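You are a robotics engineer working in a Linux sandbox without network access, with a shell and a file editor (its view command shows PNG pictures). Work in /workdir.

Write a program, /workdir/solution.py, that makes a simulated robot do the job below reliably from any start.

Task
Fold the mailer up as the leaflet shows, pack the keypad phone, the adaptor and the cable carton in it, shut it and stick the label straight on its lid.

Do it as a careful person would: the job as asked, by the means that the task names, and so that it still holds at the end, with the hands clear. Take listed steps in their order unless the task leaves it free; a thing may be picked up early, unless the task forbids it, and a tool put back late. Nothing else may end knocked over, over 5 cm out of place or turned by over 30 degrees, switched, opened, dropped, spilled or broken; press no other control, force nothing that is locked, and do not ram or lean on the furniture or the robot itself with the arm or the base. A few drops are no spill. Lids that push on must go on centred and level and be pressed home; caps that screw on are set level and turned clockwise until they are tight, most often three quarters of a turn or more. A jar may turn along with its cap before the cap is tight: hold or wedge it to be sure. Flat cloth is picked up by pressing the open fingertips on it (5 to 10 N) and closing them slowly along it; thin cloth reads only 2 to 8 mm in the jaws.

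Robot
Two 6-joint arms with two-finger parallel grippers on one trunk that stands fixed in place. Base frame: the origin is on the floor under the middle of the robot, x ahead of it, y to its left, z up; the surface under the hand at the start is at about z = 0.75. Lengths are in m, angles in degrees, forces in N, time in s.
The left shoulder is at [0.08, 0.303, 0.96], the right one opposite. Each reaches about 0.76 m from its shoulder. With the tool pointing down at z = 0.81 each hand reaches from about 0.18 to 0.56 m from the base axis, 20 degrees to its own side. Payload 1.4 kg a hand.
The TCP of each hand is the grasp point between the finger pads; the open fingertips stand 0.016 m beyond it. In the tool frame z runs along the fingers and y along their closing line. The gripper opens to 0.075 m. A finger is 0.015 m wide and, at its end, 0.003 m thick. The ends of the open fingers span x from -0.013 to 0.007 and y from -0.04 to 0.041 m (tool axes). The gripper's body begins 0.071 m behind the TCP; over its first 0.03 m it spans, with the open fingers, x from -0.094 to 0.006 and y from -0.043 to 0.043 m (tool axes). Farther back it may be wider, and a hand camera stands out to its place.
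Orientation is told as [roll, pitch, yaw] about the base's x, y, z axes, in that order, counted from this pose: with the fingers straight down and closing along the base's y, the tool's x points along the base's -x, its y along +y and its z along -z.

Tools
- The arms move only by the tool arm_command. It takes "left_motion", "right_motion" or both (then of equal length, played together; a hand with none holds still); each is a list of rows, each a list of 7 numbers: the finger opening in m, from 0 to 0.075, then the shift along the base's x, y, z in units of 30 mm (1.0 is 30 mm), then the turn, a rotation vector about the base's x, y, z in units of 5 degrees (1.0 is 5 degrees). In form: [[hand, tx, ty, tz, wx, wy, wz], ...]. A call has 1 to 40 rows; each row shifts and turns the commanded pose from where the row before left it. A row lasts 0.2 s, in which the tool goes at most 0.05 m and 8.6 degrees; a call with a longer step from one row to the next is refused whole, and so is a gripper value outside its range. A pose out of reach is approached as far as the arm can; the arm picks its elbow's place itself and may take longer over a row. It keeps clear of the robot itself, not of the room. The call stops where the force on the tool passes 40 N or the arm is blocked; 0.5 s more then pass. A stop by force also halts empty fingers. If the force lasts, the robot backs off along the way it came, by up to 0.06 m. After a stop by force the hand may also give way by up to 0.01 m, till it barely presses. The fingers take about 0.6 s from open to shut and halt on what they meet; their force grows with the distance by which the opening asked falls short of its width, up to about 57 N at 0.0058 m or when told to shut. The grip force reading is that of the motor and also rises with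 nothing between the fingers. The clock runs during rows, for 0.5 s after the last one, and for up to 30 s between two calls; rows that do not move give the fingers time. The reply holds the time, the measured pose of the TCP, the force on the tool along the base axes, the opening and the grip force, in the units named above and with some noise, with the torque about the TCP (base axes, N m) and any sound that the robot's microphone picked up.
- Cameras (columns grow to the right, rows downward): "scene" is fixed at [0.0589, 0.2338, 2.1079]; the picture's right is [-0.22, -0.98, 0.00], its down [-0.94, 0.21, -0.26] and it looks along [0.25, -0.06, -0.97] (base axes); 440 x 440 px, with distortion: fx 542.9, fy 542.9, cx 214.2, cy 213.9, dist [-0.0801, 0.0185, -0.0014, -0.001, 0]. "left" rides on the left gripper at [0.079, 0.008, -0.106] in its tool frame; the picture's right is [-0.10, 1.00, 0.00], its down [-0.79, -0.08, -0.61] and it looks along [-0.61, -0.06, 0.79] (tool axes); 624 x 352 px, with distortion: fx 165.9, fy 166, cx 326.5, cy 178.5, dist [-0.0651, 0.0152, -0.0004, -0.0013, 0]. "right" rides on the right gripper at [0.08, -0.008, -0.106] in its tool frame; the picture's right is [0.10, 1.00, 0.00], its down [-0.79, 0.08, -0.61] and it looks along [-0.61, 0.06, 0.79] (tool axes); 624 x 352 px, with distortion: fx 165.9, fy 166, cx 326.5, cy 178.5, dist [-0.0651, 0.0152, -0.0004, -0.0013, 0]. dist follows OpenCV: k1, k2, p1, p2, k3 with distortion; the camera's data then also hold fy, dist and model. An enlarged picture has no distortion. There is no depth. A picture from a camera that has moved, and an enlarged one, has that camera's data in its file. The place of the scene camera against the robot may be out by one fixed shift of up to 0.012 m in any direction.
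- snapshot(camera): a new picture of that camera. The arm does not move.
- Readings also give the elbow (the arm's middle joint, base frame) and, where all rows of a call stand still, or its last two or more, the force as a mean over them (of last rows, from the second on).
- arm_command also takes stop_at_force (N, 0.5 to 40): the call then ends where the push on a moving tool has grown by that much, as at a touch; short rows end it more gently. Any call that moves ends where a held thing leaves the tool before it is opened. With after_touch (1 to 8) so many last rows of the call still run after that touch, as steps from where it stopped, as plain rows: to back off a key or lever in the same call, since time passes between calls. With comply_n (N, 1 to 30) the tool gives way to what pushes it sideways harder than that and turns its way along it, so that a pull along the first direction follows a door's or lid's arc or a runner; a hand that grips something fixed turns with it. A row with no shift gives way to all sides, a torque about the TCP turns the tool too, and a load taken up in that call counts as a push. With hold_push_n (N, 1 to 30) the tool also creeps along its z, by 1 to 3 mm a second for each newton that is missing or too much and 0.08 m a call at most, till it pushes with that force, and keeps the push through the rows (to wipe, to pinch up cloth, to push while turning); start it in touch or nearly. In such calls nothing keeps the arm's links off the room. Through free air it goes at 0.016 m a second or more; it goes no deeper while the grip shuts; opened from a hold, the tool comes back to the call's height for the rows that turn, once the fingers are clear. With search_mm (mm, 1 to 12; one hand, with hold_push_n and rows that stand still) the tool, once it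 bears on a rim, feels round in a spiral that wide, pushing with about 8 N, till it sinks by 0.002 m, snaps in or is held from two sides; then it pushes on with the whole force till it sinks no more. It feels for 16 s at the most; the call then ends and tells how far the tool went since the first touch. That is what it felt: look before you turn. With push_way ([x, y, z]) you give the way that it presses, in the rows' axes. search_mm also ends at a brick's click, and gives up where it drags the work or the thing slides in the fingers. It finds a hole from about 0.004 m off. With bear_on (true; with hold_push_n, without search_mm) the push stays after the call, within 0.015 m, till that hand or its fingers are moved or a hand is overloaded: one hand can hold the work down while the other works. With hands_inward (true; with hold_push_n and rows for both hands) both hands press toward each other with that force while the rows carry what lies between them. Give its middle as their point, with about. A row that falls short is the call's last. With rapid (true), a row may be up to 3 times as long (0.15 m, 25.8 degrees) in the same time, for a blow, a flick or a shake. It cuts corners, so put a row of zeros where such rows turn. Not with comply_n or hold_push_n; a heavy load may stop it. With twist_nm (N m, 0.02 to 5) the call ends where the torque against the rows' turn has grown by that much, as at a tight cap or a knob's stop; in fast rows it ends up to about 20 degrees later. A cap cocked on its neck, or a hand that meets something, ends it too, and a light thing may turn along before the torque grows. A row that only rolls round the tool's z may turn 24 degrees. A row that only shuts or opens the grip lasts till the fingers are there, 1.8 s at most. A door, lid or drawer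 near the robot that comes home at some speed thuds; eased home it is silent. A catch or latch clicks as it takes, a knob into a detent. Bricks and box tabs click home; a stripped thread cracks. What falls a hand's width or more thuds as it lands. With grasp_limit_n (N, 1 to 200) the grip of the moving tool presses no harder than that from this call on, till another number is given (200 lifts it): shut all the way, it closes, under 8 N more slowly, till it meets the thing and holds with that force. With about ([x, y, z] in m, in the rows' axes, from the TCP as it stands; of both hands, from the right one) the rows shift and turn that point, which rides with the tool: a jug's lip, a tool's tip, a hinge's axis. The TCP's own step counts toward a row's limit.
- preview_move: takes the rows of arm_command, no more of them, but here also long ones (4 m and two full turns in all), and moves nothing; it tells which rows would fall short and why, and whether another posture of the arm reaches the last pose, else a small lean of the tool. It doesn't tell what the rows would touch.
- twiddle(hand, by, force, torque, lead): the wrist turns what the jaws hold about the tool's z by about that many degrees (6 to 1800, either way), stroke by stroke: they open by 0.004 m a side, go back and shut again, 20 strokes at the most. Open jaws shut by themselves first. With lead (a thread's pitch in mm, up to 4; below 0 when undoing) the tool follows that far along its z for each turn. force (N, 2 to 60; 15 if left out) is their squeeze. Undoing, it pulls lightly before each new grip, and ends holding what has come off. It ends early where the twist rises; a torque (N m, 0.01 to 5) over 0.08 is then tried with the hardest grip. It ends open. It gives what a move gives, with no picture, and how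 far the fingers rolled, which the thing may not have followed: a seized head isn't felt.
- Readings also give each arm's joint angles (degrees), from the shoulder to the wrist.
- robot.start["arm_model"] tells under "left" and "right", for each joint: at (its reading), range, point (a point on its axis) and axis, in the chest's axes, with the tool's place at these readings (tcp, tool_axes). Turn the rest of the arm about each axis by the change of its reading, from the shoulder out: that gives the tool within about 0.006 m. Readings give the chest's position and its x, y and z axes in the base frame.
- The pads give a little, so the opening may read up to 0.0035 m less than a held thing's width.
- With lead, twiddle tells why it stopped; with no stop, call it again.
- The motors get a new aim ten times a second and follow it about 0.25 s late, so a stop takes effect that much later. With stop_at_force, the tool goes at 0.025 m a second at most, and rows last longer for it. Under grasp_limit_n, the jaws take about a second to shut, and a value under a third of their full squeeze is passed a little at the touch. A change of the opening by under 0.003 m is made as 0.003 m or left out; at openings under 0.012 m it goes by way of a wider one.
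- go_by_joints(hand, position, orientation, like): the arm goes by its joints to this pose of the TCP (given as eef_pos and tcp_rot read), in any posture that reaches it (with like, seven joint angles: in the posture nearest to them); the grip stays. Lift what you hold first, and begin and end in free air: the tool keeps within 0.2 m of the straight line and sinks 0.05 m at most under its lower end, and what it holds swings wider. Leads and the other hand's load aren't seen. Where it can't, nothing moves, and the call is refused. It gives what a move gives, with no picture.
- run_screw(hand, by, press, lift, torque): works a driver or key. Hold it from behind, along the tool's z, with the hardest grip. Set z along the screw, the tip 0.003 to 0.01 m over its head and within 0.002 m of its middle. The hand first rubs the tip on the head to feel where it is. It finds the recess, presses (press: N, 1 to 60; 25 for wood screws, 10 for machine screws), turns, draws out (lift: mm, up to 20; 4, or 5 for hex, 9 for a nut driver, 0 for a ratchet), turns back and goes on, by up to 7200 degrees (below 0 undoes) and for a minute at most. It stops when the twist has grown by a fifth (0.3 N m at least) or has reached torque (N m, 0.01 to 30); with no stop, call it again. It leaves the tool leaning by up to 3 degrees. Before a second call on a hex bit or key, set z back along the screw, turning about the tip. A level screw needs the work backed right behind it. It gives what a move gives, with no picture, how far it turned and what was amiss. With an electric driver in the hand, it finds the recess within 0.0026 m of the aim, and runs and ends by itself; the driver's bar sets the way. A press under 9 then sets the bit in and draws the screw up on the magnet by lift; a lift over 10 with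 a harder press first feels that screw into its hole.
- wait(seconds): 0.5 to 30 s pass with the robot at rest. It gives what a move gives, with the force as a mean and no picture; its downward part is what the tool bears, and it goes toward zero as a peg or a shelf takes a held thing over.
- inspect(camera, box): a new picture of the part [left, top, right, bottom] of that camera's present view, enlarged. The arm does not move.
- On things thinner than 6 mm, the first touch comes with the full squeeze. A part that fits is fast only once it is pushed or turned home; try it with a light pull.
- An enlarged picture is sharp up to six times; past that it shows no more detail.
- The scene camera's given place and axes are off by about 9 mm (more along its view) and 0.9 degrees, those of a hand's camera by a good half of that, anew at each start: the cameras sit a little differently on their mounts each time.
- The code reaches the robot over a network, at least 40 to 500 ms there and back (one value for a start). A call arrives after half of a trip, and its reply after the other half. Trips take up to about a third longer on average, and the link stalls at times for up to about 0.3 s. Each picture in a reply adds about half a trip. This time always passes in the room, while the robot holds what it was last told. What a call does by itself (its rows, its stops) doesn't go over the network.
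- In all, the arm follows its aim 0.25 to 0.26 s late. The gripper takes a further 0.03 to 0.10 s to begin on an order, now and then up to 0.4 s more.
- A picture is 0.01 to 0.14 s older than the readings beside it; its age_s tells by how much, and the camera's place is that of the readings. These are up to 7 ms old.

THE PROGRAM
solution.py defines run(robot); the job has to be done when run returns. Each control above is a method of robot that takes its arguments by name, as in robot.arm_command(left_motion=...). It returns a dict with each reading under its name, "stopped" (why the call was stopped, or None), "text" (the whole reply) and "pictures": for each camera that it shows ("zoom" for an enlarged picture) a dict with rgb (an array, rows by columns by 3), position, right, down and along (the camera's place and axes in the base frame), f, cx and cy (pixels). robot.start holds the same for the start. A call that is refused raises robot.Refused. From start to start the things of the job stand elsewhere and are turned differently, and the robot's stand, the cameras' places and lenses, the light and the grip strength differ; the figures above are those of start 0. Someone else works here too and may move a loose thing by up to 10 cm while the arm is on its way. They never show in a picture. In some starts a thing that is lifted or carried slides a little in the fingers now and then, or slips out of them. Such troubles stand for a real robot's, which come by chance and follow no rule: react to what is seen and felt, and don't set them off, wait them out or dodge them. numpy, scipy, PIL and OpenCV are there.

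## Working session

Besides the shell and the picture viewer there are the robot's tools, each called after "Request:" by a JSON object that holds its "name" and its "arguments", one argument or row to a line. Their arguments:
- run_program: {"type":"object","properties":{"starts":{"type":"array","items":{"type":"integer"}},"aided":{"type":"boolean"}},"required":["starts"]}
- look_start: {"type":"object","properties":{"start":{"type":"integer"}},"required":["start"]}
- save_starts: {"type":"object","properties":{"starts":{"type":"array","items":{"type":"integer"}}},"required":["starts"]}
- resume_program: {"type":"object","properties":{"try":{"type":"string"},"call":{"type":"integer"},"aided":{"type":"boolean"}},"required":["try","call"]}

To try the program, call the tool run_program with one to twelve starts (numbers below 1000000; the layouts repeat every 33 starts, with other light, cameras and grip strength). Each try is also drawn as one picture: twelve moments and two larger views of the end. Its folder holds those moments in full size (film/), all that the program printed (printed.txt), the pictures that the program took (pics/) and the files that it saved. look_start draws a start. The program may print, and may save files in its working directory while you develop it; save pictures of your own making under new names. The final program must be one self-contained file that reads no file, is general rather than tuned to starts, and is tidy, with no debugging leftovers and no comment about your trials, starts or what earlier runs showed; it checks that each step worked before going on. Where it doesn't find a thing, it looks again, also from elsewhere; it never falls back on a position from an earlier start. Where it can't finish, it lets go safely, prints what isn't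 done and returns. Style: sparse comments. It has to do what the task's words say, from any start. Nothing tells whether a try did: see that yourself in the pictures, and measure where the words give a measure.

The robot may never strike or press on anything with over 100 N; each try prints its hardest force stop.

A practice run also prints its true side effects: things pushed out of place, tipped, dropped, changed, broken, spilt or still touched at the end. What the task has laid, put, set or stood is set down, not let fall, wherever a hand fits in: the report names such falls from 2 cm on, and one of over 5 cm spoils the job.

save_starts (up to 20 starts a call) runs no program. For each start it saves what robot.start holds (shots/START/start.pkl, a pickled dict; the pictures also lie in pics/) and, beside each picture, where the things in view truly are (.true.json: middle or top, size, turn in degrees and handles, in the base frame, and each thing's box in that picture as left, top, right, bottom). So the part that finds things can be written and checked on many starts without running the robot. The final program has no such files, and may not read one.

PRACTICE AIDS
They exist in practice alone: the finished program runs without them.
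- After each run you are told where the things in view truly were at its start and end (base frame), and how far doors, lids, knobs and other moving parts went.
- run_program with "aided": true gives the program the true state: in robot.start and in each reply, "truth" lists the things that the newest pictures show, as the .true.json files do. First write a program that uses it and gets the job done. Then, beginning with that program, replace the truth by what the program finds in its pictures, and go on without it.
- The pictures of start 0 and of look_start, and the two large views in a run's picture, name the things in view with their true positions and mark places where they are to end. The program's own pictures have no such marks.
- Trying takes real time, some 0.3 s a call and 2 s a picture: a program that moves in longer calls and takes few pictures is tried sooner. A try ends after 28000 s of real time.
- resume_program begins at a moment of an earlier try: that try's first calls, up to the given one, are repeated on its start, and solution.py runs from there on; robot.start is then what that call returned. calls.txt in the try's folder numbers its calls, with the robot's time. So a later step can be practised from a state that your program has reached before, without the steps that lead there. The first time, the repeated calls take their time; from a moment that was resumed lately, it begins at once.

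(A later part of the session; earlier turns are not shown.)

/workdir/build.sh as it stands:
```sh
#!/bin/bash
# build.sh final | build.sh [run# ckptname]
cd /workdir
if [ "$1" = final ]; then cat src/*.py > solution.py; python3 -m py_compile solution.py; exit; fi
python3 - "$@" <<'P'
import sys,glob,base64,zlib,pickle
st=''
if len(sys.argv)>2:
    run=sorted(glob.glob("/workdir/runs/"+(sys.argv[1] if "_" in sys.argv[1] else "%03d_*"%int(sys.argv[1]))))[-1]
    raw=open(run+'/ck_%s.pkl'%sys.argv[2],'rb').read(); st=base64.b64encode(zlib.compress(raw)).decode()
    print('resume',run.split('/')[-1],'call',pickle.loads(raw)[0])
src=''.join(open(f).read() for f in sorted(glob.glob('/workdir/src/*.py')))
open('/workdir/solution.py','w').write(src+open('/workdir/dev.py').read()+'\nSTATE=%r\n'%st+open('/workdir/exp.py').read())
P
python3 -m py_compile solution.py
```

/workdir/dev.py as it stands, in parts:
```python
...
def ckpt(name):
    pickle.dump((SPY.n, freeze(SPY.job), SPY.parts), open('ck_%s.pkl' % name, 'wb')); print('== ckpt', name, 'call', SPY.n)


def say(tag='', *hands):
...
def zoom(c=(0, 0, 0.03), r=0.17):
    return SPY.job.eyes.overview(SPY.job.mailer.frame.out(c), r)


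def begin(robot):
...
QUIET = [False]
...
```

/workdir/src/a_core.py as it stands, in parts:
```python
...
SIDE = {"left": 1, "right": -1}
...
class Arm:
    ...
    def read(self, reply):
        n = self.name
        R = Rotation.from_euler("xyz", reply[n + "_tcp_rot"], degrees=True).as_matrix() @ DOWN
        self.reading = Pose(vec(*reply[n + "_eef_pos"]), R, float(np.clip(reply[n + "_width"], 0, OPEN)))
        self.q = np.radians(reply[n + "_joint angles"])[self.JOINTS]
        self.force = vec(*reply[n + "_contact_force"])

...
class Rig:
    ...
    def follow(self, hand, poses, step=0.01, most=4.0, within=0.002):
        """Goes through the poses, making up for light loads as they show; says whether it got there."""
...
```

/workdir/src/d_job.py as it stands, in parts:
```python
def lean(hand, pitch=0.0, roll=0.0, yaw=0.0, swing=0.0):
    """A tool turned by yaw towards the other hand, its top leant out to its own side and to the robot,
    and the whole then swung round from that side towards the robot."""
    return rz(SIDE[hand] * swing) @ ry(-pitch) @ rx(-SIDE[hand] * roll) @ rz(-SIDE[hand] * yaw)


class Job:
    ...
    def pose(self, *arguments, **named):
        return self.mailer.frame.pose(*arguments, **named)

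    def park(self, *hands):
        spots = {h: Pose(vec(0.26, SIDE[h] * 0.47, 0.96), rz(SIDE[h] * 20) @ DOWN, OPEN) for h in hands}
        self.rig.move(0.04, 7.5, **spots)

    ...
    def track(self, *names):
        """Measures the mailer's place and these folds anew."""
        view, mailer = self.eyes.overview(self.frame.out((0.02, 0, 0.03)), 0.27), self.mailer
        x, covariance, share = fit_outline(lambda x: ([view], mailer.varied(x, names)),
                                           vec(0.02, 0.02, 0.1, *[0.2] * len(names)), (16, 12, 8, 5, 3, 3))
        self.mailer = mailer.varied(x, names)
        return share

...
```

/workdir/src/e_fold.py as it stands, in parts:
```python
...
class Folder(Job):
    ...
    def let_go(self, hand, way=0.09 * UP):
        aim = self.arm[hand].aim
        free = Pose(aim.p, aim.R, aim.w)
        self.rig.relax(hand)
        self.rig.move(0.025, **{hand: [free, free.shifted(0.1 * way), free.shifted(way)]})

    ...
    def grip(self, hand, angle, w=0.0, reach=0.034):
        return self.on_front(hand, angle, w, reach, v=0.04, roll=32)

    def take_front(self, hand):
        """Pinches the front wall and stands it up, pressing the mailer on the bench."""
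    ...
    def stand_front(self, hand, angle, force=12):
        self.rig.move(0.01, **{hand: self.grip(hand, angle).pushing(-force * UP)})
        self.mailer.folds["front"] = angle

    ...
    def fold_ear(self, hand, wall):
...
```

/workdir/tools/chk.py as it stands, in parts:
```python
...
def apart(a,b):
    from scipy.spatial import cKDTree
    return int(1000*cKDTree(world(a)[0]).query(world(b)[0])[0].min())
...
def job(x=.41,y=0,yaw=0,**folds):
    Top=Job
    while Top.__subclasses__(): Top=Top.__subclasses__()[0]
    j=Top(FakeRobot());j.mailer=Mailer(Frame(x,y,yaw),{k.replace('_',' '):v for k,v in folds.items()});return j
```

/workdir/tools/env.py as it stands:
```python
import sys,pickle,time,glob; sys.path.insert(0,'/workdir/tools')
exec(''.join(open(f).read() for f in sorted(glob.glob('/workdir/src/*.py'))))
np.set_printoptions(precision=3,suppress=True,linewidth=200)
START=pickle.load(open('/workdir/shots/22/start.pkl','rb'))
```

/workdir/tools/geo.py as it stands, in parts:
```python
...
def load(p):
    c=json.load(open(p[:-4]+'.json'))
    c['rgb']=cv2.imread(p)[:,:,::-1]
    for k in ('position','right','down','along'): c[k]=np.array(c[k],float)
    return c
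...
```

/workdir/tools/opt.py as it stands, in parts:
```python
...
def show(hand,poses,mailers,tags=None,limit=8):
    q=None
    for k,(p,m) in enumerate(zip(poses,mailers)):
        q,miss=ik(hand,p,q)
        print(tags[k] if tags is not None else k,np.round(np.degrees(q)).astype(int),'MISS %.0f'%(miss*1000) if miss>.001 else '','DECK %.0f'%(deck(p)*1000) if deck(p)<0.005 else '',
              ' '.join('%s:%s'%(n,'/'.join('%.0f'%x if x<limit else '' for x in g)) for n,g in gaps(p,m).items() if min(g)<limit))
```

```bash
cd /workdir; cat dev.py exp.py; cat tools/opt.py tools/chk.py tools/mont.py; ls runs | tail -5; ls runs/053*
```

```text
# ---------------- development only ----------------
import base64, pickle, zlib, traceback
np.set_printoptions(precision=3, suppress=True, linewidth=200)


Top = Job
while Top.__subclasses__(): Top = Top.__subclasses__()[0]


def freeze(o):
    if isinstance(o, Job): return ('@', 'Job', freeze(vars(o)))
    if isinstance(o, Spy): return ('@spy',)
    if isinstance(o, dict): return {k: freeze(v) for k, v in o.items() if k not in ('pictures', 'truth', 'text')}
    if isinstance(o, list): return [freeze(v) for v in o]
    if type(o).__name__ in ('Rig', 'Arm', 'Pose', 'Frame', 'Eyes', 'View', 'Mailer', 'Job', 'Thing'):
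        d = {k: v for k, v in vars(o).items() if not (type(o).__name__ == 'Eyes' and k == 'rig') and k not in ('log', 'hue')}
        if 'rgb' in d: d['rgb'] = None
        return ('@', type(o).__name__, freeze(d))
    return o


def thaw(o, spy):
    if isinstance(o, tuple) and len(o) and isinstance(o[0], str) and o[0] == '@spy': return spy
    if isinstance(o, tuple) and len(o) and isinstance(o[0], str) and o[0] == '@':
        x = object.__new__(Top if o[1] == "Job" else globals()[o[1]]); vars(x).update(thaw(o[2], spy))
        if o[1] == 'Pose' and 'push' in vars(x): x.load = np.r_[x.push, cross(TIP * x.R[:, 2], x.push)]
        return x
    if isinstance(o, dict): return {k: thaw(v, spy) for k, v in o.items()}
    if isinstance(o, list): return [thaw(v, spy) for v in o]
    return o


class Spy:
    def __init__(s, robot):
        s.r = robot; s.start = robot.start; s.Refused = robot.Refused; s.n = 0; s.parts = {}; s.seen = []; s.note(robot.start)
        s.job = None; s.fmax = 0

    def note(s, r):
        for t in r.get('truth') or []: s.parts[t['name']] = t
        if r.get('truth'): s.seen = [t['name'] for t in r['truth']]

    def __getattr__(s, name):
        f = getattr(s.r, name)

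        def call(**k):
            r = f(**k); s.n += 1; s.note(r)
            if r['stopped']: print('  [%d] STOP' % s.n, r['stopped'][:70])
            for l in r['text'].split('\n'):
                if name == 'arm_command' and l.strip() and not l.startswith(('clock', 'left_', 'right_', 'chest', 'left joints', 'right joints', 'stops so far', 'stopped in')): print('  [%d] >>' % s.n, l[:220])
            return r
        return call


SPY = None


def ckpt(name):
    pickle.dump((SPY.n, freeze(SPY.job), SPY.parts), open('ck_%s.pkl' % name, 'wb')); print('== ckpt', name, 'call', SPY.n)


def say(tag='', *hands):
    s, j = SPY, SPY.job
    f = j.mailer.frame; out = '%d %s' % (s.n, tag)
    for h in hands:
        a = j.rig.arm[h]
        out += ' %s%s F%s w%.0f' % (h[0].upper(), np.round(f.into(a.actual.point()) * 1000).astype(int), np.round(a.force @ f.R).astype(int), a.reading.w * 1000) + (' g%.0f' % j.rig.reply[h + '_grasp_force'] if j.rig.reply[h + '_grasp_force'] > 2 and a.reading.w > .001 else '')
    if 'mailer' in s.parts:
        m = s.parts['mailer']
        out += ' m%s %.0f' % (np.round(f.into(m['centre']) * 1000).astype(int), wrap(m['yaw'] + 90 - f.yaw)) + (' t%.0f' % m['tilt'] if m['tilt'] else '')
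        out += ' ' + ' '.join('%s=%.0f' % (''.join(x[0] for x in n.split()[1:]) + ('g' if 'wing' in n else ''), s.parts[n]['now']) for n in sorted(s.seen) if 'now' in s.parts[n] and abs(s.parts[n]['now']) > 1.4)
    print(out.replace('[ ', '[').replace('[ ', '[').replace('   ', ' ').replace('  ', ' '))


def zoom(c=(0, 0, 0.03), r=0.17):
    return SPY.job.eyes.overview(SPY.job.mailer.frame.out(c), r)


def begin(robot):
    global SPY
    SPY = Spy(robot)
    if STATE:
        SPY.n, frozen, parts = pickle.loads(zlib.decompress(base64.b64decode(STATE)))
        SPY.parts = parts | SPY.parts
        SPY.job = thaw(frozen, SPY); SPY.job.eyes.rig = SPY.job.rig; SPY.job.arm = SPY.job.rig.arm
    else:
        SPY.job = Top(SPY)
    return SPY.job


def cheat(gauge=(0.010, -0.002)):
    m = SPY.parts['mailer']; j = SPY.job
    j.mailer = Mailer(Frame(m['centre'][0] - gauge[0], m['centre'][1] - gauge[1], wrap(m['yaw'] + 90)), j.mailer.folds)


import sys
QUIET = [False]
_move = Rig.move


def _logged(self, *a, **k):
    ok = _move(self, *a, **k)
    f = sys._getframe(1)
    while f.f_code.co_name in ('nudge', '<lambda>', 'go'): f = f.f_back
    if not QUIET[0] and f.f_code.co_name not in ('park', 'calibrate'):
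        say('%s+%d' % (f.f_code.co_name[:9], f.f_lineno - f.f_code.co_firstlineno), *[h for h in HANDS if h in k])
    return ok


Rig.move = _logged


_track = Job.track


def _tracked(self, *a, **k):
    r = _track(self, *a, **k); f = self.frame
    print('   track', np.round(f.o[:2] * 1000), '%.1f' % f.yaw, {n: round(self.mailer.folds[n]) for n in a}, np.round(r, 2)); say('seen')
    return r


Job.track = _tracked
def run(robot):
    j=begin(robot)
    QUIET[0]=True
    j.raise_back(); j.park(*HANDS); j.track('front','back','lid'); ckpt('back')
    j.take_front('right'); j.track('back'); ckpt('held')
    j.fold_ear('left','back'); j.fold_ear('left','front'); j.park('left'); j.track('back','left back ear','left front ear')
    j.stand_back(); say('stood'); ckpt('ears')
    j.raise_side('left'); say('up'); ckpt('up')
    QUIET[0]=False
    j.roll_side('left'); j.park('left'); ckpt('left'); zoom()
exec(open('/workdir/tools/chk.py').read())
from scipy.spatial import ConvexHull
import functools, itertools
HULL={n:ConvexHull(Mailer.outline(n)[:,:2]).equations for n in Mailer.PANELS}
@functools.lru_cache(None)
def hp(w):
    P,t=hand_points(w); return P,t=='tip',np.isin(t,('tip','fin'))
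def short(name): return ''.join(x[0] for x in name.split()[:-1])+name.split()[-1]
def gaps(pose,mailer,things=True):
    """name -> (tip, finger, rest) clearance in mm; negative = passes through"""
    P,tip,fin=hp(round(pose.w,3)); P=P@pose.R.T+pose.p; out={}
    def note(n,d): out[n]=(d[tip].min()*1e3,d[fin&~tip].min()*1e3,d[~fin].min()*1e3)
    note('bench',P[:,2]-BENCH)
    if things:
        Q=mailer.frame.into(P); note('THINGS',np.where((Q[:,1]>np.where(abs(Q[:,0])<.06,.235,.15))|(Q[:,0]>.28),Q[:,2]-.024,1.))
    for name,(R,tt) in (mailer._pl if hasattr(mailer,'_pl') else mailer.__dict__.setdefault('_pl',mailer.placements())).items():
        Q=(P-tt)@R; e=(Q[:,:2]@HULL[name][:,:2].T+HULL[name][:,2]).max(1); z=Q[:,2]-.0015; dz=abs(z)-.0015
        d=np.where(e>0,np.hypot(e,np.maximum(dz,0)),dz)
        inside=(e<0)&(dz<.02)
        if inside.any() and z[inside].min()<0<z[inside].max() and d.min()<.003:
            side=1 if z[inside].max()>-z[inside].min() else -1
            d=np.where(inside&(z*side<0),-np.minimum(abs(z)+.0015,-e),d)
        note(short(name),d)
    return out
def reach(hand,poses):
    q=None;worst=0;Q=[]
    for p in poses:
        q,miss=ik(hand,p,q);worst=max(worst,miss);Q.append(np.degrees(q))
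    return worst,np.array(Q)
def show(hand,poses,mailers,tags=None,limit=8):
    q=None
    for k,(p,m) in enumerate(zip(poses,mailers)):
        q,miss=ik(hand,p,q)
        print(tags[k] if tags is not None else k,np.round(np.degrees(q)).astype(int),'MISS %.0f'%(miss*1000) if miss>.001 else '','DECK %.0f'%(deck(p)*1000) if deck(p)<0.005 else '',
              ' '.join('%s:%s'%(n,'/'.join('%.0f'%x if x<limit else '' for x in g)) for n,g in gaps(p,m).items() if min(g)<limit))
exec(open('/workdir/tools/env.py').read())
ARMS={h:Arm(h,START) for h in HANDS}
for a in ARMS.values(): a.errors=a.errors*0
def hand_points(w):
    P=[];tag=[]
    zs=np.array([.016,-.009,-.023,-.034,-.04,-.05,-.06]);xl=[-.005,-.028,-.042,-.055,-.062,-.085,-.085];th=[.003,.009,.013,.017,.02,.026,.028]
    for s in (1,-1):
        for z in np.arange(.016,-.061,-.004):
            x0=np.interp(-z,-zs,xl);t=np.interp(-z,-zs,th)
            for x in np.linspace(x0,.006,max(3,int((.006-x0)/.005))):
                for y in (0,t): P.append((x,s*(w/2+y),z));tag.append('tip' if z>.009 else 'fin')
    for z in (-.06,-.072,-.083):
        for x in np.linspace(-.094,.006,11):
            for y in np.linspace(-.045,.045,10): P.append((x,y,z));tag.append('body')
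    for z in np.arange(-.09,-.2,-.015):
        for a in range(0,360,30): P.append((-.044+.03*cos(a),.03*sin(a),z));tag.append('motor')
    for x in np.linspace(0,.1,8):
        for y in (-.02,0,.02):
            for z in (-.098,-.135): P.append((x,y,z));tag.append('cam')
    return np.array(P),np.array(tag)
def world(pose):
    P,t=hand_points(pose.w);return P@pose.R.T+pose.p,t
def clearance(pose,mailer,limit=.012):
    P,t=world(pose);out={}
    def note(name,d):
        for grp in ('tip','fin','rest'):
            m=(t==grp) if grp!='rest' else ~np.isin(t,('tip','fin'))
            i=np.flatnonzero(m)[d[m].argmin()]
            if d[i]<limit: out[name+':'+t[i]]=int(round(d[i]*1000))
    note('bench',P[:,2]-BENCH)
    if mailer is not None:
        Q=mailer.frame.into(P); outside=(Q[:,1]>np.where(abs(Q[:,0])<.06,.235,.15))|(Q[:,0]>.28)
        note('THINGS',np.where(outside,Q[:,2]-.024,1.))
    if mailer is not None:
      for name,(R,tt) in mailer.placements().items():
        Q=(P-tt)@R;poly=(Mailer.outline(name)[:,:2]*1000).astype(np.float32);dz=abs(Q[:,2]-.0015)-.0015
        d=np.full(len(P),1.)
        for i in np.flatnonzero(dz<limit):
            e=max(0,-cv2.pointPolygonTest(poly,(float(Q[i,0]*1000),float(Q[i,1]*1000)),True))/1000
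            d[i]=np.hypot(e,max(dz[i],0)) if e else dz[i]
        note(''.join(x[0] for x in name.split()[:-1])+name.split()[-1],d)
    return out
def ik(hand,pose,q=None):
    a=ARMS[hand];q=a.q if q is None else q
    for _ in range(4):
        q,miss=a.inverse(pose,q)
        if miss<.001:break
    return q,miss
def deck(pose):
    return min(pose.point(.096,0,-.12)[0]-.17,pose.point(-.02,0,-.06)[0]-.215)
def report(hand,poses,mailers=None,tags=None,limit=.008):
    q=None
    for k,p in enumerate(poses):
        q,miss=ik(hand,p,q);m=mailers[k] if isinstance(mailers,list) else mailers
        print(tags[k] if tags is not None else k,np.round(np.degrees(q)).astype(int),'MISS %.0f'%(miss*1000) if miss>.001 else '','DECK %.0f'%(deck(p)*1000) if deck(p)<0.005 else '',' '.join('%s=%d'%x for x in clearance(p,m,limit).items()))
def apart(a,b):
    from scipy.spatial import cKDTree
    return int(1000*cKDTree(world(a)[0]).query(world(b)[0])[0].min())
class FakeRobot: start=START
def job(x=.41,y=0,yaw=0,**folds):
    Top=Job
    while Top.__subclasses__(): Top=Top.__subclasses__()[0]
    j=Top(FakeRobot());j.mailer=Mailer(Frame(x,y,yaw),{k.replace('_',' '):v for k,v in folds.items()});return j
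import sys,cv2,glob,numpy as np
# mont.py run pattern cols size [i0 i1]
run=sorted(glob.glob('/workdir/runs/*'))[-1] if sys.argv[1]=='-' else glob.glob('/workdir/runs/%03d_*'%int(sys.argv[1]))[0]
fs=sorted(f for p in sys.argv[2].split(',') for f in glob.glob(run+('/pics/*%s*.png'%p if not p.startswith('/') else p)))
cols=int(sys.argv[3]); W=int(sys.argv[4])
if len(sys.argv)>5: fs=fs[int(sys.argv[5]):int(sys.argv[6])]
ims=[]
for f in fs:
    im=cv2.imread(f); h,w=im.shape[:2]
    im=cv2.resize(im,(W,int(W*h/w)),interpolation=cv2.INTER_AREA if W<w else cv2.INTER_CUBIC)
    cv2.putText(im,f.split('/')[-1][:-4],(4,14),0,0.5,(0,255,255),1); ims.append(im)
rows=[]
for i in range(0,len(ims),cols):
    a=ims[i:i+cols]; H=max(x.shape[0] for x in a)
    a=[np.pad(x,((0,H-x.shape[0]),(0,0),(0,0))) for x in a]
    a+=[np.zeros((H,W,3),np.uint8)]*(cols-len(a)); rows.append(np.hstack(a))
cv2.imwrite('/workdir/view/a.png',np.vstack(rows)); print(run,len(fs))
049_start22
050_start22
051_start22
052_start22
053_start22
calls.txt
ck_back.pkl
ck_ears.pkl
ck_held.pkl
ck_left.pkl
ck_up.pkl
film
film.png
pics
printed.txt
solution.py
```

```bash
cd /workdir; cat runs/053_start22/printed.txt | tail -40; ls runs/053_start22/pics runs/053_start22/film; ls shots/22; python3 -c "
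import json;d=json.load(open('/workdir/shots/22/pics/000_scene.true.json'));print(json.dumps(d)[:3500])"
```

```text
   track [410.  10.] -2.6 {'front': 49, 'back': 80, 'lid': -2} 0.8
131 seen m[11 -4 2] -0 
== ckpt back call 131
   track [411.  11.] -2.5 {'back': 78} 0.46
138 seen m[12 -4 1] -1 bw=76 fw=83 rbe=-6
== ckpt held call 138
   track [411.  11.] -2.3 {'back': 64, 'left back ear': 86, 'left front ear': 87} 0.58
164 seen m[11 -4 1] -1 bw=62 fw=83 lbe=87 lfe=96 rbe=-6
167 stood m[11 -4 1] -1 bw=79 fw=83 lbe=87 lfe=96 llwg=2 rbe=-6
== ckpt ears call 167
177 up m[12 -4 1] -1 bw=77 fw=87 lbe=87 lfe=96 liw=6 llwg=2 low=82 lwt=6
== ckpt up call 177
178 follow+4 L[-1 85 112] F[-3 3 -1] w0 m[12 -4 1] -1 fw=87 lbe=91 lfe=96 liw=7 llwg=2 low=91 lwt=8
179 follow+4 L[-1 76 103] F[0 2 1] w20 m[12 -4 1] -1 fw=87 lbe=91 lfe=96 liw=14 llwg=2 low=91 lwt=28
180 follow+4 L[0 71 89] F[0 2 1] w45 m[12 -4 1] -1 fw=87 lbe=94 lfe=96 liw=14 llwg=2 low=91 lwt=51
181 follow+4 L[0 72 77] F[-3 1 2] w58 m[12 -4 1] -1 fw=87 lbe=94 lfe=96 liw=16 llwg=2 low=90 lwt=66
182 follow+4 L[1 75 57] F[-1 0 3] w58 m[12 -4 1] -1 bw=77 fw=87 lbe=93 lfe=96 liw=36 llwg=2 low=89 lwt=70
183 follow+4 L[1 81 43] F[1 0 3] w50 m[12 -4 1] -1 bw=77 fw=87 lbe=90 lfe=96 liw=59 llwg=2 low=88 lwt=68
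184 follow+4 L[2 84 32] F[0 -2 2] w36 m[12 -4 1] -1 bw=77 fw=87 lbe=90 lfe=94 liw=86 llwg=2 low=89 lwt=62
185 roll_side+5 L[2 93 30] F[-1 1 10] w8 g50 m[12 -5 1] -1 bw=78 fw=87 lbe=90 lfe=90 liw=121 llwg=2 low=90 lwt=58
186 roll_side+6 L[3 87 24] F[0 -1 2] w40 m[12 -5 1] -1 bw=79 fw=87 lbe=89 lfe=90 liw=103 llwg=2 low=89 lwt=50
187 let_go+4 L[-3 90 109] F[-2 0 -2] w40 m[12 -5 1] -1 fw=87 lbe=87 lfe=90 liw=64 llwg=2 low=51 lwt=36
== ckpt left call 188
runs/053_start22/film:
00_160s.png
01_170s.png
02_192s.png
03_203s.png
04_214s.png
05_226s.png
06_253s.png
07_270s.png
08_287s.png
09_302s.png
10_337s.png
11_337s.png

runs/053_start22/pics:
166_zoom.json
166_zoom.png
174_zoom.json
174_zoom.png
203_zoom.json
203_zoom.png
231_zoom.json
231_zoom.png
pics
start.pkl
{"time_s": 0.0, "things": [{"name": "mailer", "centre": [0.383, -0.005, 0.751], "size": [0.191, 0.108, 0.003], "yaw": -96.0, "tilt": 0, "foot_top_z": [0.75, 0.753], "box": [212, 222, 280, 285]}, {"name": "keypad phone", "centre": [0.407, 0.303, 0.758], "size": [0.047, 0.108, 0.017], "yaw": 165.0, "tilt": 0, "foot_top_z": [0.75, 0.767], "box": [136, 345, 184, 392]}, {"name": "mailer inside", "top": [0.387, -0.005, 0.753], "size": [0.147, 0.081], "yaw": -96.0}, {"name": "adaptor", "centre": [0.557, 0.204, 0.761], "size": [0.038, 0.072, 0.023], "yaw": -84.0, "tilt": 0, "foot_top_z": [0.75, 0.773], "box": [116, 286, 148, 310]}, {"name": "cable carton", "centre": [0.68, 0.129, 0.759], "size": [0.042, 0.064, 0.018], "yaw": 166.0, "tilt": 0, "foot_top_z": [0.75, 0.768], "box": [94, 229, 126, 259]}, {"name": "label", "centre": [0.544, -0.313, 0.825], "size": [0.09, 0.064, 0.0], "yaw": -106.0, "tilt": 0, "foot_top_z": [0.825, 0.826], "box": [228, 109, 270, 144]}, {"name": "mailer right front ear", "centre": [0.287, -0.111, 0.751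], "handles": [[0.289, -0.129, 0.751]], "moves": "turns", "axis": [-0.99, 0.11, 0.0], "pivot": [0.287, -0.087, 0.751], "now": -0.0, "shut_open": [90.0, 0.0], "box": [280, 235, 305, 263]}, {"name": "mailer right outer wall", "centre": [0.369, -0.132, 0.751], "moves": "turns", "axis": [-0.99, 0.11, 0.0], "pivot": [0.373, -0.1, 0.751], "now": -0.0, "shut_open": [90.0, 0.0], "box": [245, 211, 294, 248]}, {"name": "mailer right wall top", "centre": [0.365, -0.166, 0.751], "moves": "turns", "axis": [-0.99, 0.11, 0.0], "pivot": [0.366, -0.163, 0.751], "now": 0.0, "shut_open": [90.0, 0.0], "box": [276, 216, 294, 228]}, {"name": "mailer front wall", "centre": [0.299, 0.005, 0.751], "moves": "turns", "axis": [0.11, 0.99, 0.0], "pivot": [0.33, 0.001, 0.751], "now": -0.0, "shut_open": [90.0, 0.0], "box": [249, 248, 299, 311]}, {"name": "mailer right inner wall", "centre": [0.361, -0.2, 0.751], "handles": [[0.359, -0.223, 0.751]], "moves": "turns", "axis": [-0.99, 0.11, 0.0], "pivot": [0.365, -0.169, 0.751], "now": 0.0, "shut_open": [90.0, 0.0], "box": [289, 204, 307, 226]}, {"name": "mailer right back ear", "centre": [0.454, -0.13, 0.751], "handles": [[0.448, -0.147, 0.751]], "moves": "turns", "axis": [-0.99, 0.11, 0.0], "pivot": [0.459, -0.106, 0.751], "now": 0.0, "shut_open": [90.0, 0.0], "box": [226, 198, 246, 222]}, {"name": "mailer back wall", "centre": [0.468, -0.014, 0.751], "moves": "turns", "axis": [-0.11, -0.99, 0.0], "pivot": [0.437, -0.011, 0.751], "now": -0.0, "shut_open": [90.0, 0.0], "box": [192, 209, 244, 261]}, {"name": "mailer left front ear", "centre": [0.313, 0.12, 0.751], "handles": [[0.319, 0.138, 0.751]], "moves": "turns", "axis": [0.99, -0.11, 0.0], "pivot": [0.308, 0.097, 0.751], "now": -0.0, "shut_open": [90.0, 0.0]}, {"name": "mailer left wall top", "centre":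 [0.401, 0.157, 0.751], "moves": "turns", "axis": [0.99, -0.11, 0.0], "pivot": [0.401, 0.153, 0.751], "now": 0.0, "shut_open": [90.0, 0.0], "box": [180, 301, 188, 309]}, {"name": "mailer left inner wall", "centre": [0.405, 0.191, 0.751], "handles": [[0.408, 0.214, 0.751]], "moves": "turns", "axis": [0.99, -0.11, 0.0], "pivot": [0.402, 0.16, 0.751], "now": 0.0, "shut_open": [90.0, 0.0], "box": [164, 303, 202, 345]}]}
```

View /workdir/runs/053_start22/film.png

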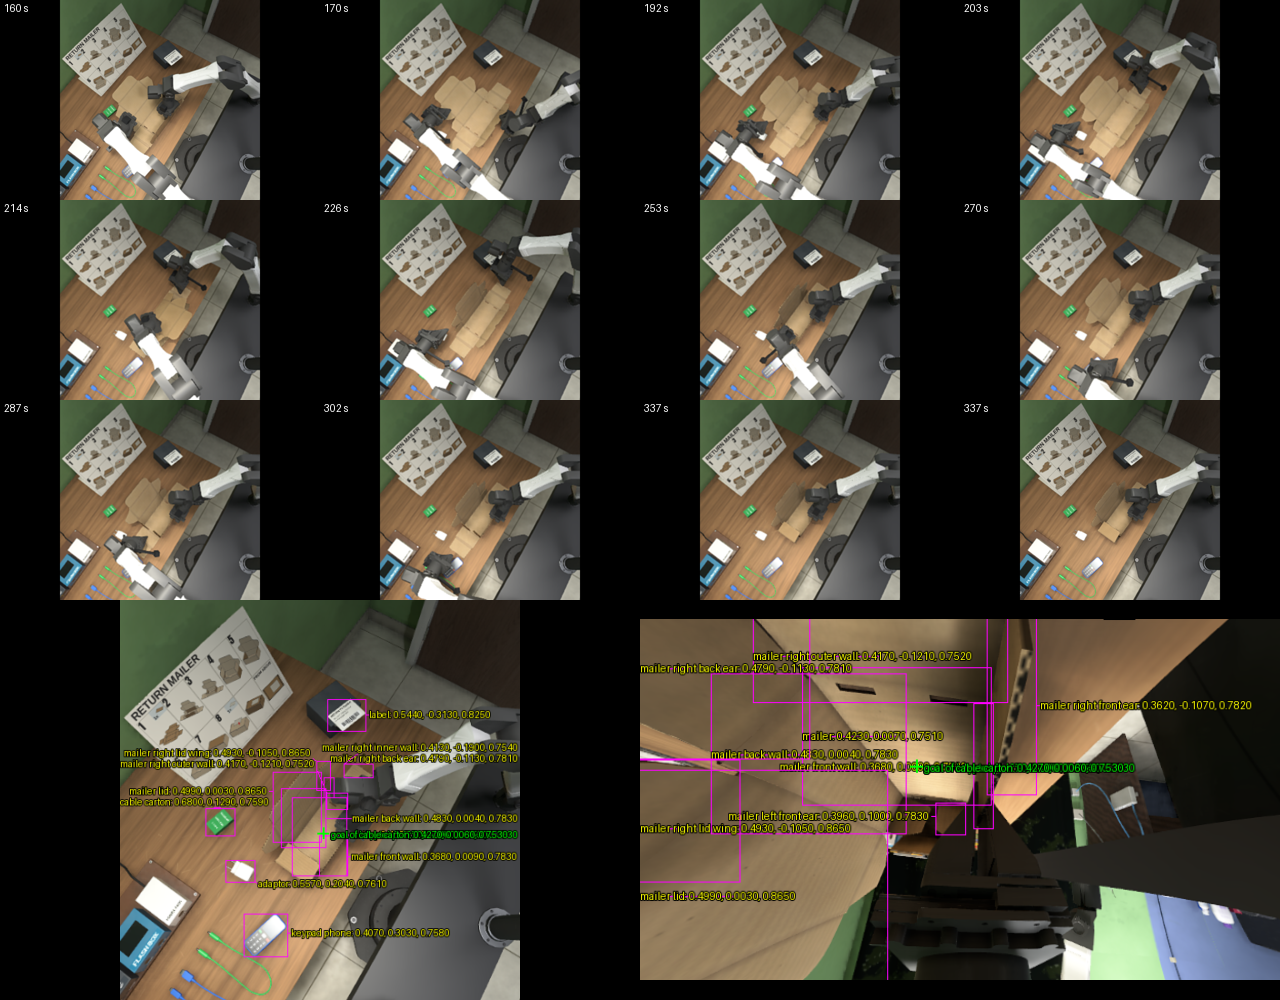

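```bash
cd /workdir
cat tools/layouts.py; cat tools/env.py; ls tools view
```

```text
import json,numpy as np
def truth(i):
    d={}
    for k in ['scene','left','right']:
        for t in json.load(open(f'/workdir/shots/{i}/pics/000_{k}.true.json'))['things']: d[t['name']]=t
    return d
if __name__=='__main__':
  for i in range(33):
    d=truth(i)
    f=lambda n,o=0:('%4d %4d %4d'%(d[n]['centre'][0]*1000,d[n]['centre'][1]*1000,(d[n].get('yaw',0)+o+180)%360-180)) if n in d else ' '*14
    print('%2d'%i,'M',f('mailer',90),'| L',f('label',90),'| P',f('keypad phone'),'| A',f('adaptor'),'| C',f('cable carton'),'|',f('green lead')[:9])
import sys,pickle,time,glob; sys.path.insert(0,'/workdir/tools')
exec(''.join(open(f).read() for f in sorted(glob.glob('/workdir/src/*.py'))))
np.set_printoptions(precision=3,suppress=True,linewidth=200)
START=pickle.load(open('/workdir/shots/22/start.pkl','rb'))
tools:
calib.py
calib2.py
chk.py
env.py
geo.py
layouts.py
mont.py
montage.py
opt.py
t_blank.py
t_body.py
t_body2.py
t_fric.py
t_stiff.py
tips.py

view:
a.png
b.png
c22.txt
m0.png
m1.png
m2.png
```

```bash
cd /workdir; python3 tools/layouts.py; cat tools/geo.py | head -50
```

```text
 0 M  418  101   -4 | L  530 -126    9 | P  325  451 -173 | A  433  417 -119 | C  590  314  108 |  353  551
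 1 M  401  -30   -1 | L  472 -260   -7 | P  352  323   20 | A  521  245   39 | C  472  347  -30 |  353  451
 2 M  483  -68 -122 | L  469 -414   11 | P  381  135  111 | A  494  232  131 | C  721   96  -59 |          
 3 M  424  -12    0 | L  509 -290  -27 | P  419  319  101 | A  715  196 -148 | C  555  261  -12 |  403  401
 4 M  406 -109  106 | L  437 -281  -12 | P  240  252  155 | A  479  223   14 | C  356  300  -62 |  303  401
 5 M  326   66  -17 | L  403 -262   -4 | P  229  319   -3 | A  342  374    0 | C  524  248   -1 |          
 6 M  380   25   16 | L  520 -287   -7 | P  426  333  113 | A  656  244 -109 | C  539  268 -123 |          
 7 M  422  122    4 | L  393 -222    5 | P  379  410 -145 | A  545  344  160 | C  557  441  120 |          
 8 M  446   42  -21 | L  545 -300  -26 | P  412  260  -65 | A  633  246  156 | C  726  126 -166 |          
 9 M  355    6  -17 | L  388 -309    7 | P  426  337 -146 | A  557  267 -132 | C  535  173  105 |          
10 M  433  -86  -29 | L  393 -408   -8 | P  331  172  -11 | A  514  205    3 | C  417  198   -5 |  403  351
11 M  465  104  -87 | L  390 -315    0 | P  408  281  -75 | A  623  292  116 | C  514  367   28 |          
12 M  413  -57   24 | L  416 -358   -8 | P  390  271   77 | A  556  208  147 | C  632  230   -3 |  403  401
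13 M  361   28    4 | L  492 -286   21 | P  355  357  131 | A  561  262   79 | C  627  171  -80 |  353  451
14 M  368  135    5 | L  484 -156    7 | P  323  420  140 | A  550  330 -119 | C  453  349  -92 |  353  551
15 M  405  136  -25 | L  543 -134    5 | P  384  422   -8 | A  667  326   76 | C  484  441  -55 |          
16 M  442   10    4 | L  554 -224  -12 | P  434  315  -68 | A  695  184  -19 | C  554  240  -63 |  403  451
17 M  538   35 -180 | L  621 -251   -3 | P  413  391   21 | A  431  252  166 | C  592  378 -127 |  453  501
18 M  447  -67  -28 | L  453 -413   10 | P  410  228   28 | A  658   92 -123 | C  624  189   80 |  403  351
19 M  472 -176   80 | L  479 -389   -5 | P  287  127  -12 | A  593  194   18 | C  402  261   30 |  353  351
20 M  461   42   -8 | L  602 -214   20 | P  453  373  -63 | A  601  234  -79 | C  655  341  -84 |  453  501
21 M  406  -85    5 | L  473 -350   -1 | P  426  214 -145 | A  548  128   93 | C  543  213  162 |  353  351
22 M  383   -5   -6 | L  544 -313  -16 | P  407  303  165 | A  557  204  -84 | C  680  129  166 |          
23 M  336  -52   -2 | L  433 -259  -12 | P  297  299  175 | A  487  351  -39 | C  589  182   52 |          
24 M  380   88  -11 | L  447 -204    4 | P  560  334   96 | A  666  331  162 | C  405  424  166 |          
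25 M  360  -57    4 | L  451 -356    0 | P  534  164    2 | A  302  255  130 | C  413  299  108 |          
26 M  287   -6    3 | L  428 -308   18 | P  449  282  -29 | A  546  200  151 | C  654  294  137 |  303  451
27 M  356  -66   15 | L  368 -361    2 | P  287  312  -78 | A  402  307   34 | C  453  196  -79 |          
28 M  466   89  -10 | L  536 -263   32 | P  377  296  161 | A  508  393 -114 | C  630  278  123 |          
29 M  355   38   14 | L  448 -258   23 | P  309  375   64 | A  488  308   -2 | C  636  315  -92 |          
30 M  390    9  -12 | L  522 -275  -22 | P  403  298   41 | A  518  315  -96 | C  575  164  -20 |  403  401
31 M  327    4   -5 | L  410 -224    4 | P  343  395  -69 | A  455  396   20 | C  515  300  102 |          
32 M  434   85   11 | L  558 -219   39 | P  374  376  110 | A  508  472 -110 | C  573  357   13 |  403  551
import numpy as np, cv2, json, glob
def load(p):
    c=json.load(open(p[:-4]+'.json'))
    c['rgb']=cv2.imread(p)[:,:,::-1]
    for k in ('position','right','down','along'): c[k]=np.array(c[k],float)
    return c
def project(c,P):
    P=np.asarray(P,float)-c['position']
    z=P@c['along']; x=P@c['right']/z; y=P@c['down']/z
    if c.get('dist') is not None:
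        k1,k2,p1,p2,k3=c['dist']; r=x*x+y*y; s=1+k1*r+k2*r*r+k3*r**3
        x,y=x*s+2*p1*x*y+p2*(r+2*x*x),y*s+p1*(r+2*y*y)+2*p2*x*y
    return np.stack([c['f']*x+c['cx'],c.get('fy',c['f'])*y+c['cy']],-1)
def ortho(c,o,ang,ur,vr,res,z):
    # image: up = +u (ahead), left = +v
    u=np.arange(ur[1],ur[0],-res); v=np.arange(vr[1],vr[0],-res)
    U,V=np.meshgrid(u,v,indexing='ij')
    ca,sa=np.cos(ang),np.sin(ang)
    P=np.stack([o[0]+U*ca-V*sa,o[1]+U*sa+V*ca,0*U+z],-1)
    q=project(c,P).astype(np.float32)
    im=cv2.remap(np.ascontiguousarray(c['rgb']),q[...,0],q[...,1],cv2.INTER_CUBIC)
    h,w=c['rgb'].shape[:2]
    return im,(q[...,0]>1)&(q[...,0]<w-2)&(q[...,1]>1)&(q[...,1]<h-2)
```

View /workdir/view/m0.png

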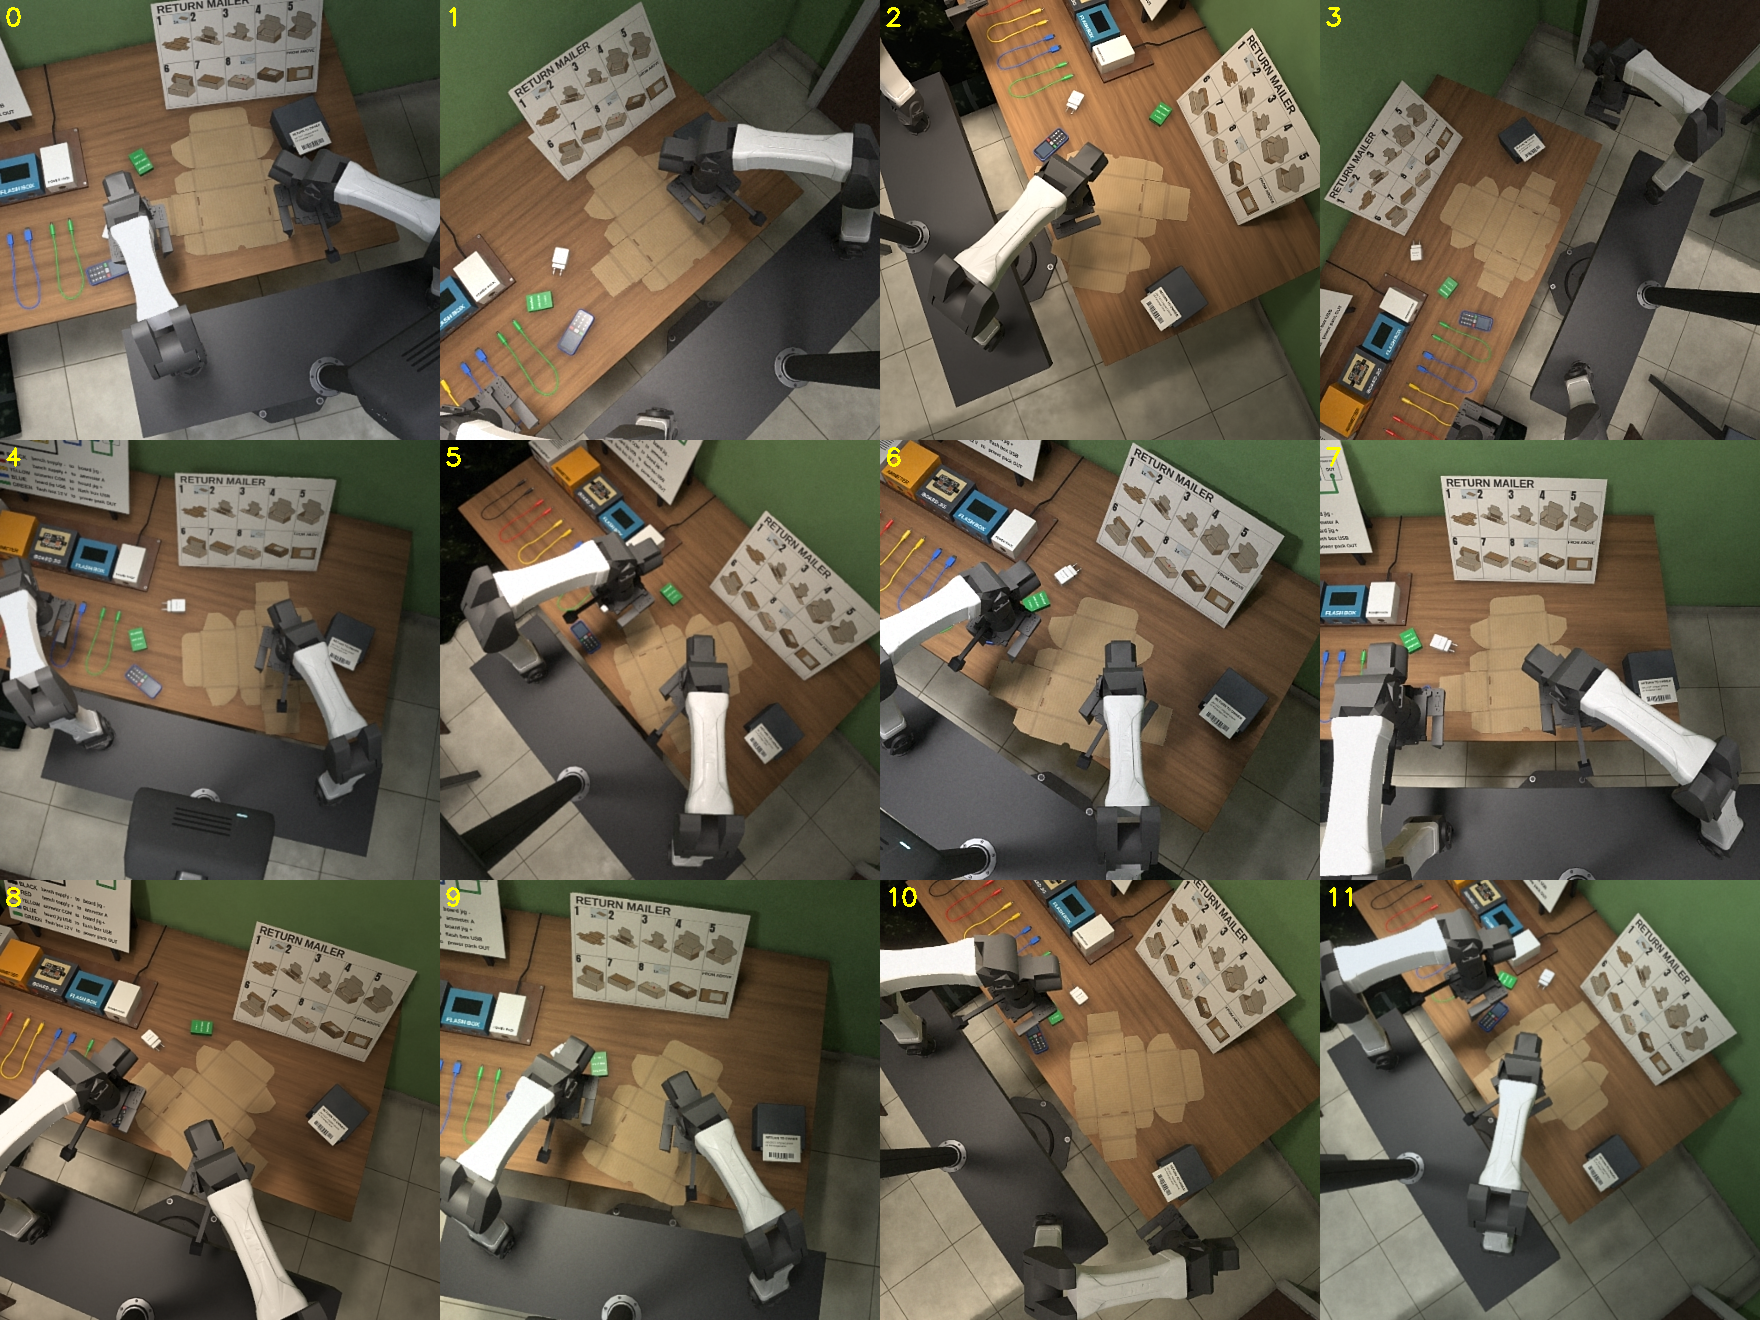

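```bash
cd /workdir; cat >> src/e_fold.py <<'E'

    def on_ears(self, hand, u=0.006, z=0.012, w=0.0, push=(0, 0, 0)):
        return self.pose((u, SIDE[hand] * 0.0922, z), lean(hand, 28), w, push=push)

    def clamp_ears(self, hand):
        """Takes both ears of one side in one light pinch, slides it down till the walls stand, and grips."""
        move = self.rig.move
        move(0.04, 7.5, **{hand: self.on_ears(hand, -0.02, 0.1, 0.036)})
        self.rig.follow(hand, [self.on_ears(hand, 0.0, 0.072, 0.036)], 0.02, 0)
        move(0.012, **{hand: self.on_ears(hand, 0.014, 0.022, 0.036)})
        move(1, rest=6, options={"grasp_limit_n": 6}, **{hand: self.on_ears(hand, 0.014, 0.022)})
        move(0.003, **{hand: self.on_ears(hand, 0.010, 0.015, push=(-2, 0, -6))})
        move(0.003, **{hand: self.on_ears(hand, 0.006, 0.008, push=(-3, 0, -12))})
        move(0.003, rest=3, options={"grasp_limit_n": 200}, **{hand: self.on_ears(hand, 0.006, 0.008, push=(0, 0, -12))})
E
cat > /tmp/t.py <<'E'
exec(open('/workdir/tools/opt.py').read())
for y in (0,.11):
  j=job(.41,y,0,front=90,back=79,right_front_ear=90,right_back_ear=90)
  P=[j.on_ears('right',-.02,.1,.036),j.on_ears('right',0,.072,.036),j.on_ears('right',.014,.022,.036),j.on_ears('right',.006,.008)]
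  show('right',P,[j.mailer]*4); print([apart(p,j.grip('left',90)) for p in P]); show('left',[j.grip('left',a) for a in (50,90)],[j.mailer]*2)
E
python3 /tmp/t.py
cat > exp.py <<'E'
def run(robot):
    j=begin(robot)
    QUIET[0]=True
    j.take_front('left'); j.track('back'); ckpt('held')
    j.fold_ear('right','front'); say('fe'); j.fold_ear('right','back'); say('be'); j.stand_front('left',90); ckpt('ears')
    QUIET[0]=False
    j.clamp_ears('right'); zoom()
    j.rig.move(0.01,rest=1,left=j.grip('left',90,0.03)); j.let_go('left'); j.park('left'); say('alone','right'); ckpt('clamp'); zoom()
E
./build.sh 53 back
```

```text
0 [ 36  17 113  26 106  33]   
1 [ 34  23 112  21 105  31]   
2 [ 33  31 113  12 105  30]   
3 [ 34  32 115   8 105  31]   bench:5// floor:2// rfear:3/-13/ rbear:-3/-8/ router:2//
[48, 46, 53, 58]
0 [ 51  23 153 -45  96 -53]   
1 [ 34  27 117  17  64 -51]   front:-5/-10/
0 [ 48  33  90  38 111  45]   
1 [ 46  38  89  34 110  43]   
2 [ 45  44  89  26 109  41]   
3 [ 46  45  92  23 110  42]   bench:5// floor:2// rfear:3/-13/ rbear:-3/-8/ router:2//
[48, 46, 53, 58]
0 [ 30  17 170 -55  79 -67]   
1 [ 17  20 126  23  60 -70]   front:-5/-10/
resume 053_start22 call 131
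```

Request:
{"name": "resume_program", "arguments": {
  "try": "053_start22",
  "call": 131,
  "aided": true
}}

```text
start 22: the program ran to its end; ended at 313 s after 46 calls; force stops 0; side effects: mp box right back ear is still touched; mp box right side is still touched; mp box right front ear is still touched; picture: runs/054_start22/film.png
truly, at the start (base frame, m): mailer middle [0.383, -0.005, 0.751], turned -96.0 degrees; keypad phone middle [0.407, 0.303, 0.758], turned 165.0 degrees; mailer inside top [0.387, -0.005, 0.753], turned -96.0 degrees; adaptor middle [0.557, 0.204, 0.761], turned -84.0 degrees; cable carton middle [0.68, 0.129, 0.759], turned 166.0 degrees; label middle [0.544, -0.313, 0.825], turned -106.0 degrees; mailer right front ear middle [0.287, -0.111, 0.751], turned to -0.0 degrees (shut 90.0, open 0.0); mailer right outer wall middle [0.369, -0.132, 0.751], turned to -0.0 degrees (shut 90.0, open 0.0); mailer right wall top middle [0.365, -0.166, 0.751], turned to 0.0 degrees (shut 90.0, open 0.0); mailer front wall middle [0.299, 0.005, 0.751], turned to -0.0 degrees (shut 90.0, open 0.0); mailer right inner wall middle [0.361, -0.2, 0.751], turned to 0.0 degrees (shut 90.0, open 0.0); mailer right back ear middle [0.454, -0.13, 0.751], turned to 0.0 degrees (shut 90.0, open 0.0); mailer back wall middle [0.468, -0.014, 0.751], turned to -0.0 degrees (shut 90.0, open 0.0); mailer left front ear middle [0.313, 0.12, 0.751], turned to -0.0 degrees (shut 90.0, open 0.0); mailer left wall top middle [0.401, 0.157, 0.751], turned to 0.0 degrees (shut 90.0, open 0.0); mailer left inner wall middle [0.405, 0.191, 0.751], turned to 0.0 degrees (shut 90.0, open 0.0)
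truly, at the end (base frame, m): mailer middle [0.424, 0.021, 0.753], turned -93.0 degrees; keypad phone middle [0.406, 0.311, 0.758], turned 165.0 degrees; mailer inside top [0.428, 0.021, 0.754], turned -93.0 degrees; adaptor middle [0.557, 0.204, 0.761], turned -84.0 degrees; cable carton middle [0.68, 0.129, 0.759], turned 166.0 degrees; label middle [0.544, -0.313, 0.825], turned -106.0 degrees; mailer right outer wall middle [0.416, -0.106, 0.751], turned to 0.8 degrees (shut 90.0, open 0.0); mailer right back ear middle [0.452, -0.08, 0.783], turned to 74.3 degrees (shut 90.0, open 0.0); mailer right front ear middle [0.364, -0.065, 0.79], turned to 97.6 degrees (shut 90.0, open 0.0); mailer right wall top middle [0.414, -0.141, 0.752], turned to 0.3 degrees (shut 90.0, open 0.0); mailer right inner wall middle [0.413, -0.175, 0.752], turned to 0.8 degrees (shut 90.0, open 0.0); mailer right lid wing middle [0.482, -0.091, 0.866], turned to -1.2 degrees (shut 90.0, open 0.0); mailer back wall middle [0.48, 0.018, 0.784], turned to 85.3 degrees (shut 90.0, open 0.0); mailer front wall middle [0.35, 0.025, 0.777], turned to 50.7 degrees (shut 90.0, open 0.0); mailer lid middle [0.488, 0.016, 0.868], turned to -0.8 degrees (shut 90.0, open 0.0); mailer tuck flap middle [0.496, 0.015, 0.948], turned to -0.9 degrees (shut 90.0, open 0.0)
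truly, parts that move: mailer right front ear turns from 90 (shut) to 0 (open) degrees: -0 at the start, -0 to 169.6 on the way, 97.6 at the end; mailer right outer wall turns from 90 (shut) to 0 (open) degrees: -0 at the start, -1 to 2.7 on the way, 0.8 at the end; mailer right wall top turns from 90 (shut) to 0 (open) degrees: 0 at the start, -1 to 1.7 on the way, 0.3 at the end; mailer front wall turns from 90 (shut) to 0 (open) degrees: -0 at the start, -0 to 92.5 on the way, 50.7 at the end; mailer right inner wall turns from 90 (shut) to 0 (open) degrees: 0 at the start, 0 to 1.4 on the way, 0.8 at the end; mailer right back ear turns from 90 (shut) to 0 (open) degrees: 0 at the start, -15.5 to 144.8 on the way, 74.3 at the end; mailer back wall turns from 90 (shut) to 0 (open) degrees: -0 at the start, -0 to 144.7 on the way, 85.3 at the end; mailer left front ear turns from 90 (shut) to 0 (open) degrees: -0 at the start, -0 to 0.4 on the way, 0.4 at the end
   track [410.  10.] -2.5 {'back': 79} 0.5
138 seen m[11 -4 1] -0 bw=77 fw=83 lbe=-6 llwg=2
== ckpt held call 138
150 fe m[11 -4 1] -0 bw=77 fw=83 rbe=-6 rfe=92
163 be m[4 15 1] 4 bw=59 fw=87 lbe=-5 rbe=79 rfe=92
== ckpt ears call 164
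165 clamp_ear+3 R[-19 -92 102] F[-3 -1 0] w36 m[5 13 1] 3 bw=60 fw=92 rbe=79 rfe=92
166 follow+4 R[0 -92 75] F[-2 -1 0] w36 m[5 13 1] 3 bw=60 fw=92 rbe=79 rfe=92
167 follow+4 R[1 -91 73] F[-1 0 1] w36 m[5 13 1] 3 bw=60 fw=92 rbe=79 rfe=92
168 clamp_ear+5 R[17 -92 24] F[0 0 1] w36 m[5 13 1] 3 bw=60 fw=92 rbe=79 rfe=92
169 clamp_ear+6 R[15 -88 23] F[-2 1 4] w3 g22 m[5 13 1] 3 bw=62 fw=92 rbe=75 rfe=90
170 clamp_ear+7 R[6 -87 14] F[1 1 9] w3 g20 m[5 13 1] 3 bw=74 fw=92 rbe=76 rfe=103
171 clamp_ear+8 R[0 -89 4] F[2 2 14] w3 g20 m[5 13 1] 3 bw=83 fw=92 rbe=75 rfe=123
172 clamp_ear+9 R[3 -91 6] F[-2 2 9] w3 g19 m[5 13 1] 3 bw=84 fw=92 rbe=74 rfe=122
174 run+7 L[-65 46 32] F[0 1 0] w30 m[12 12 2] -0 t1 bw=85 fw=66 rbe=74 rfe=108
175 let_go+4 L[-53 39 123] F[0 0 -1] w30 m[13 12 3] -0 t1 bw=85 fw=51 rbe=74 rfe=98
176 alone R[3 -92 4] F[-1 0 10] w2 g18 m[13 12 3] -0 t1 bw=85 fw=51 rbe=74 rfe=98
== ckpt clamp call 176
```

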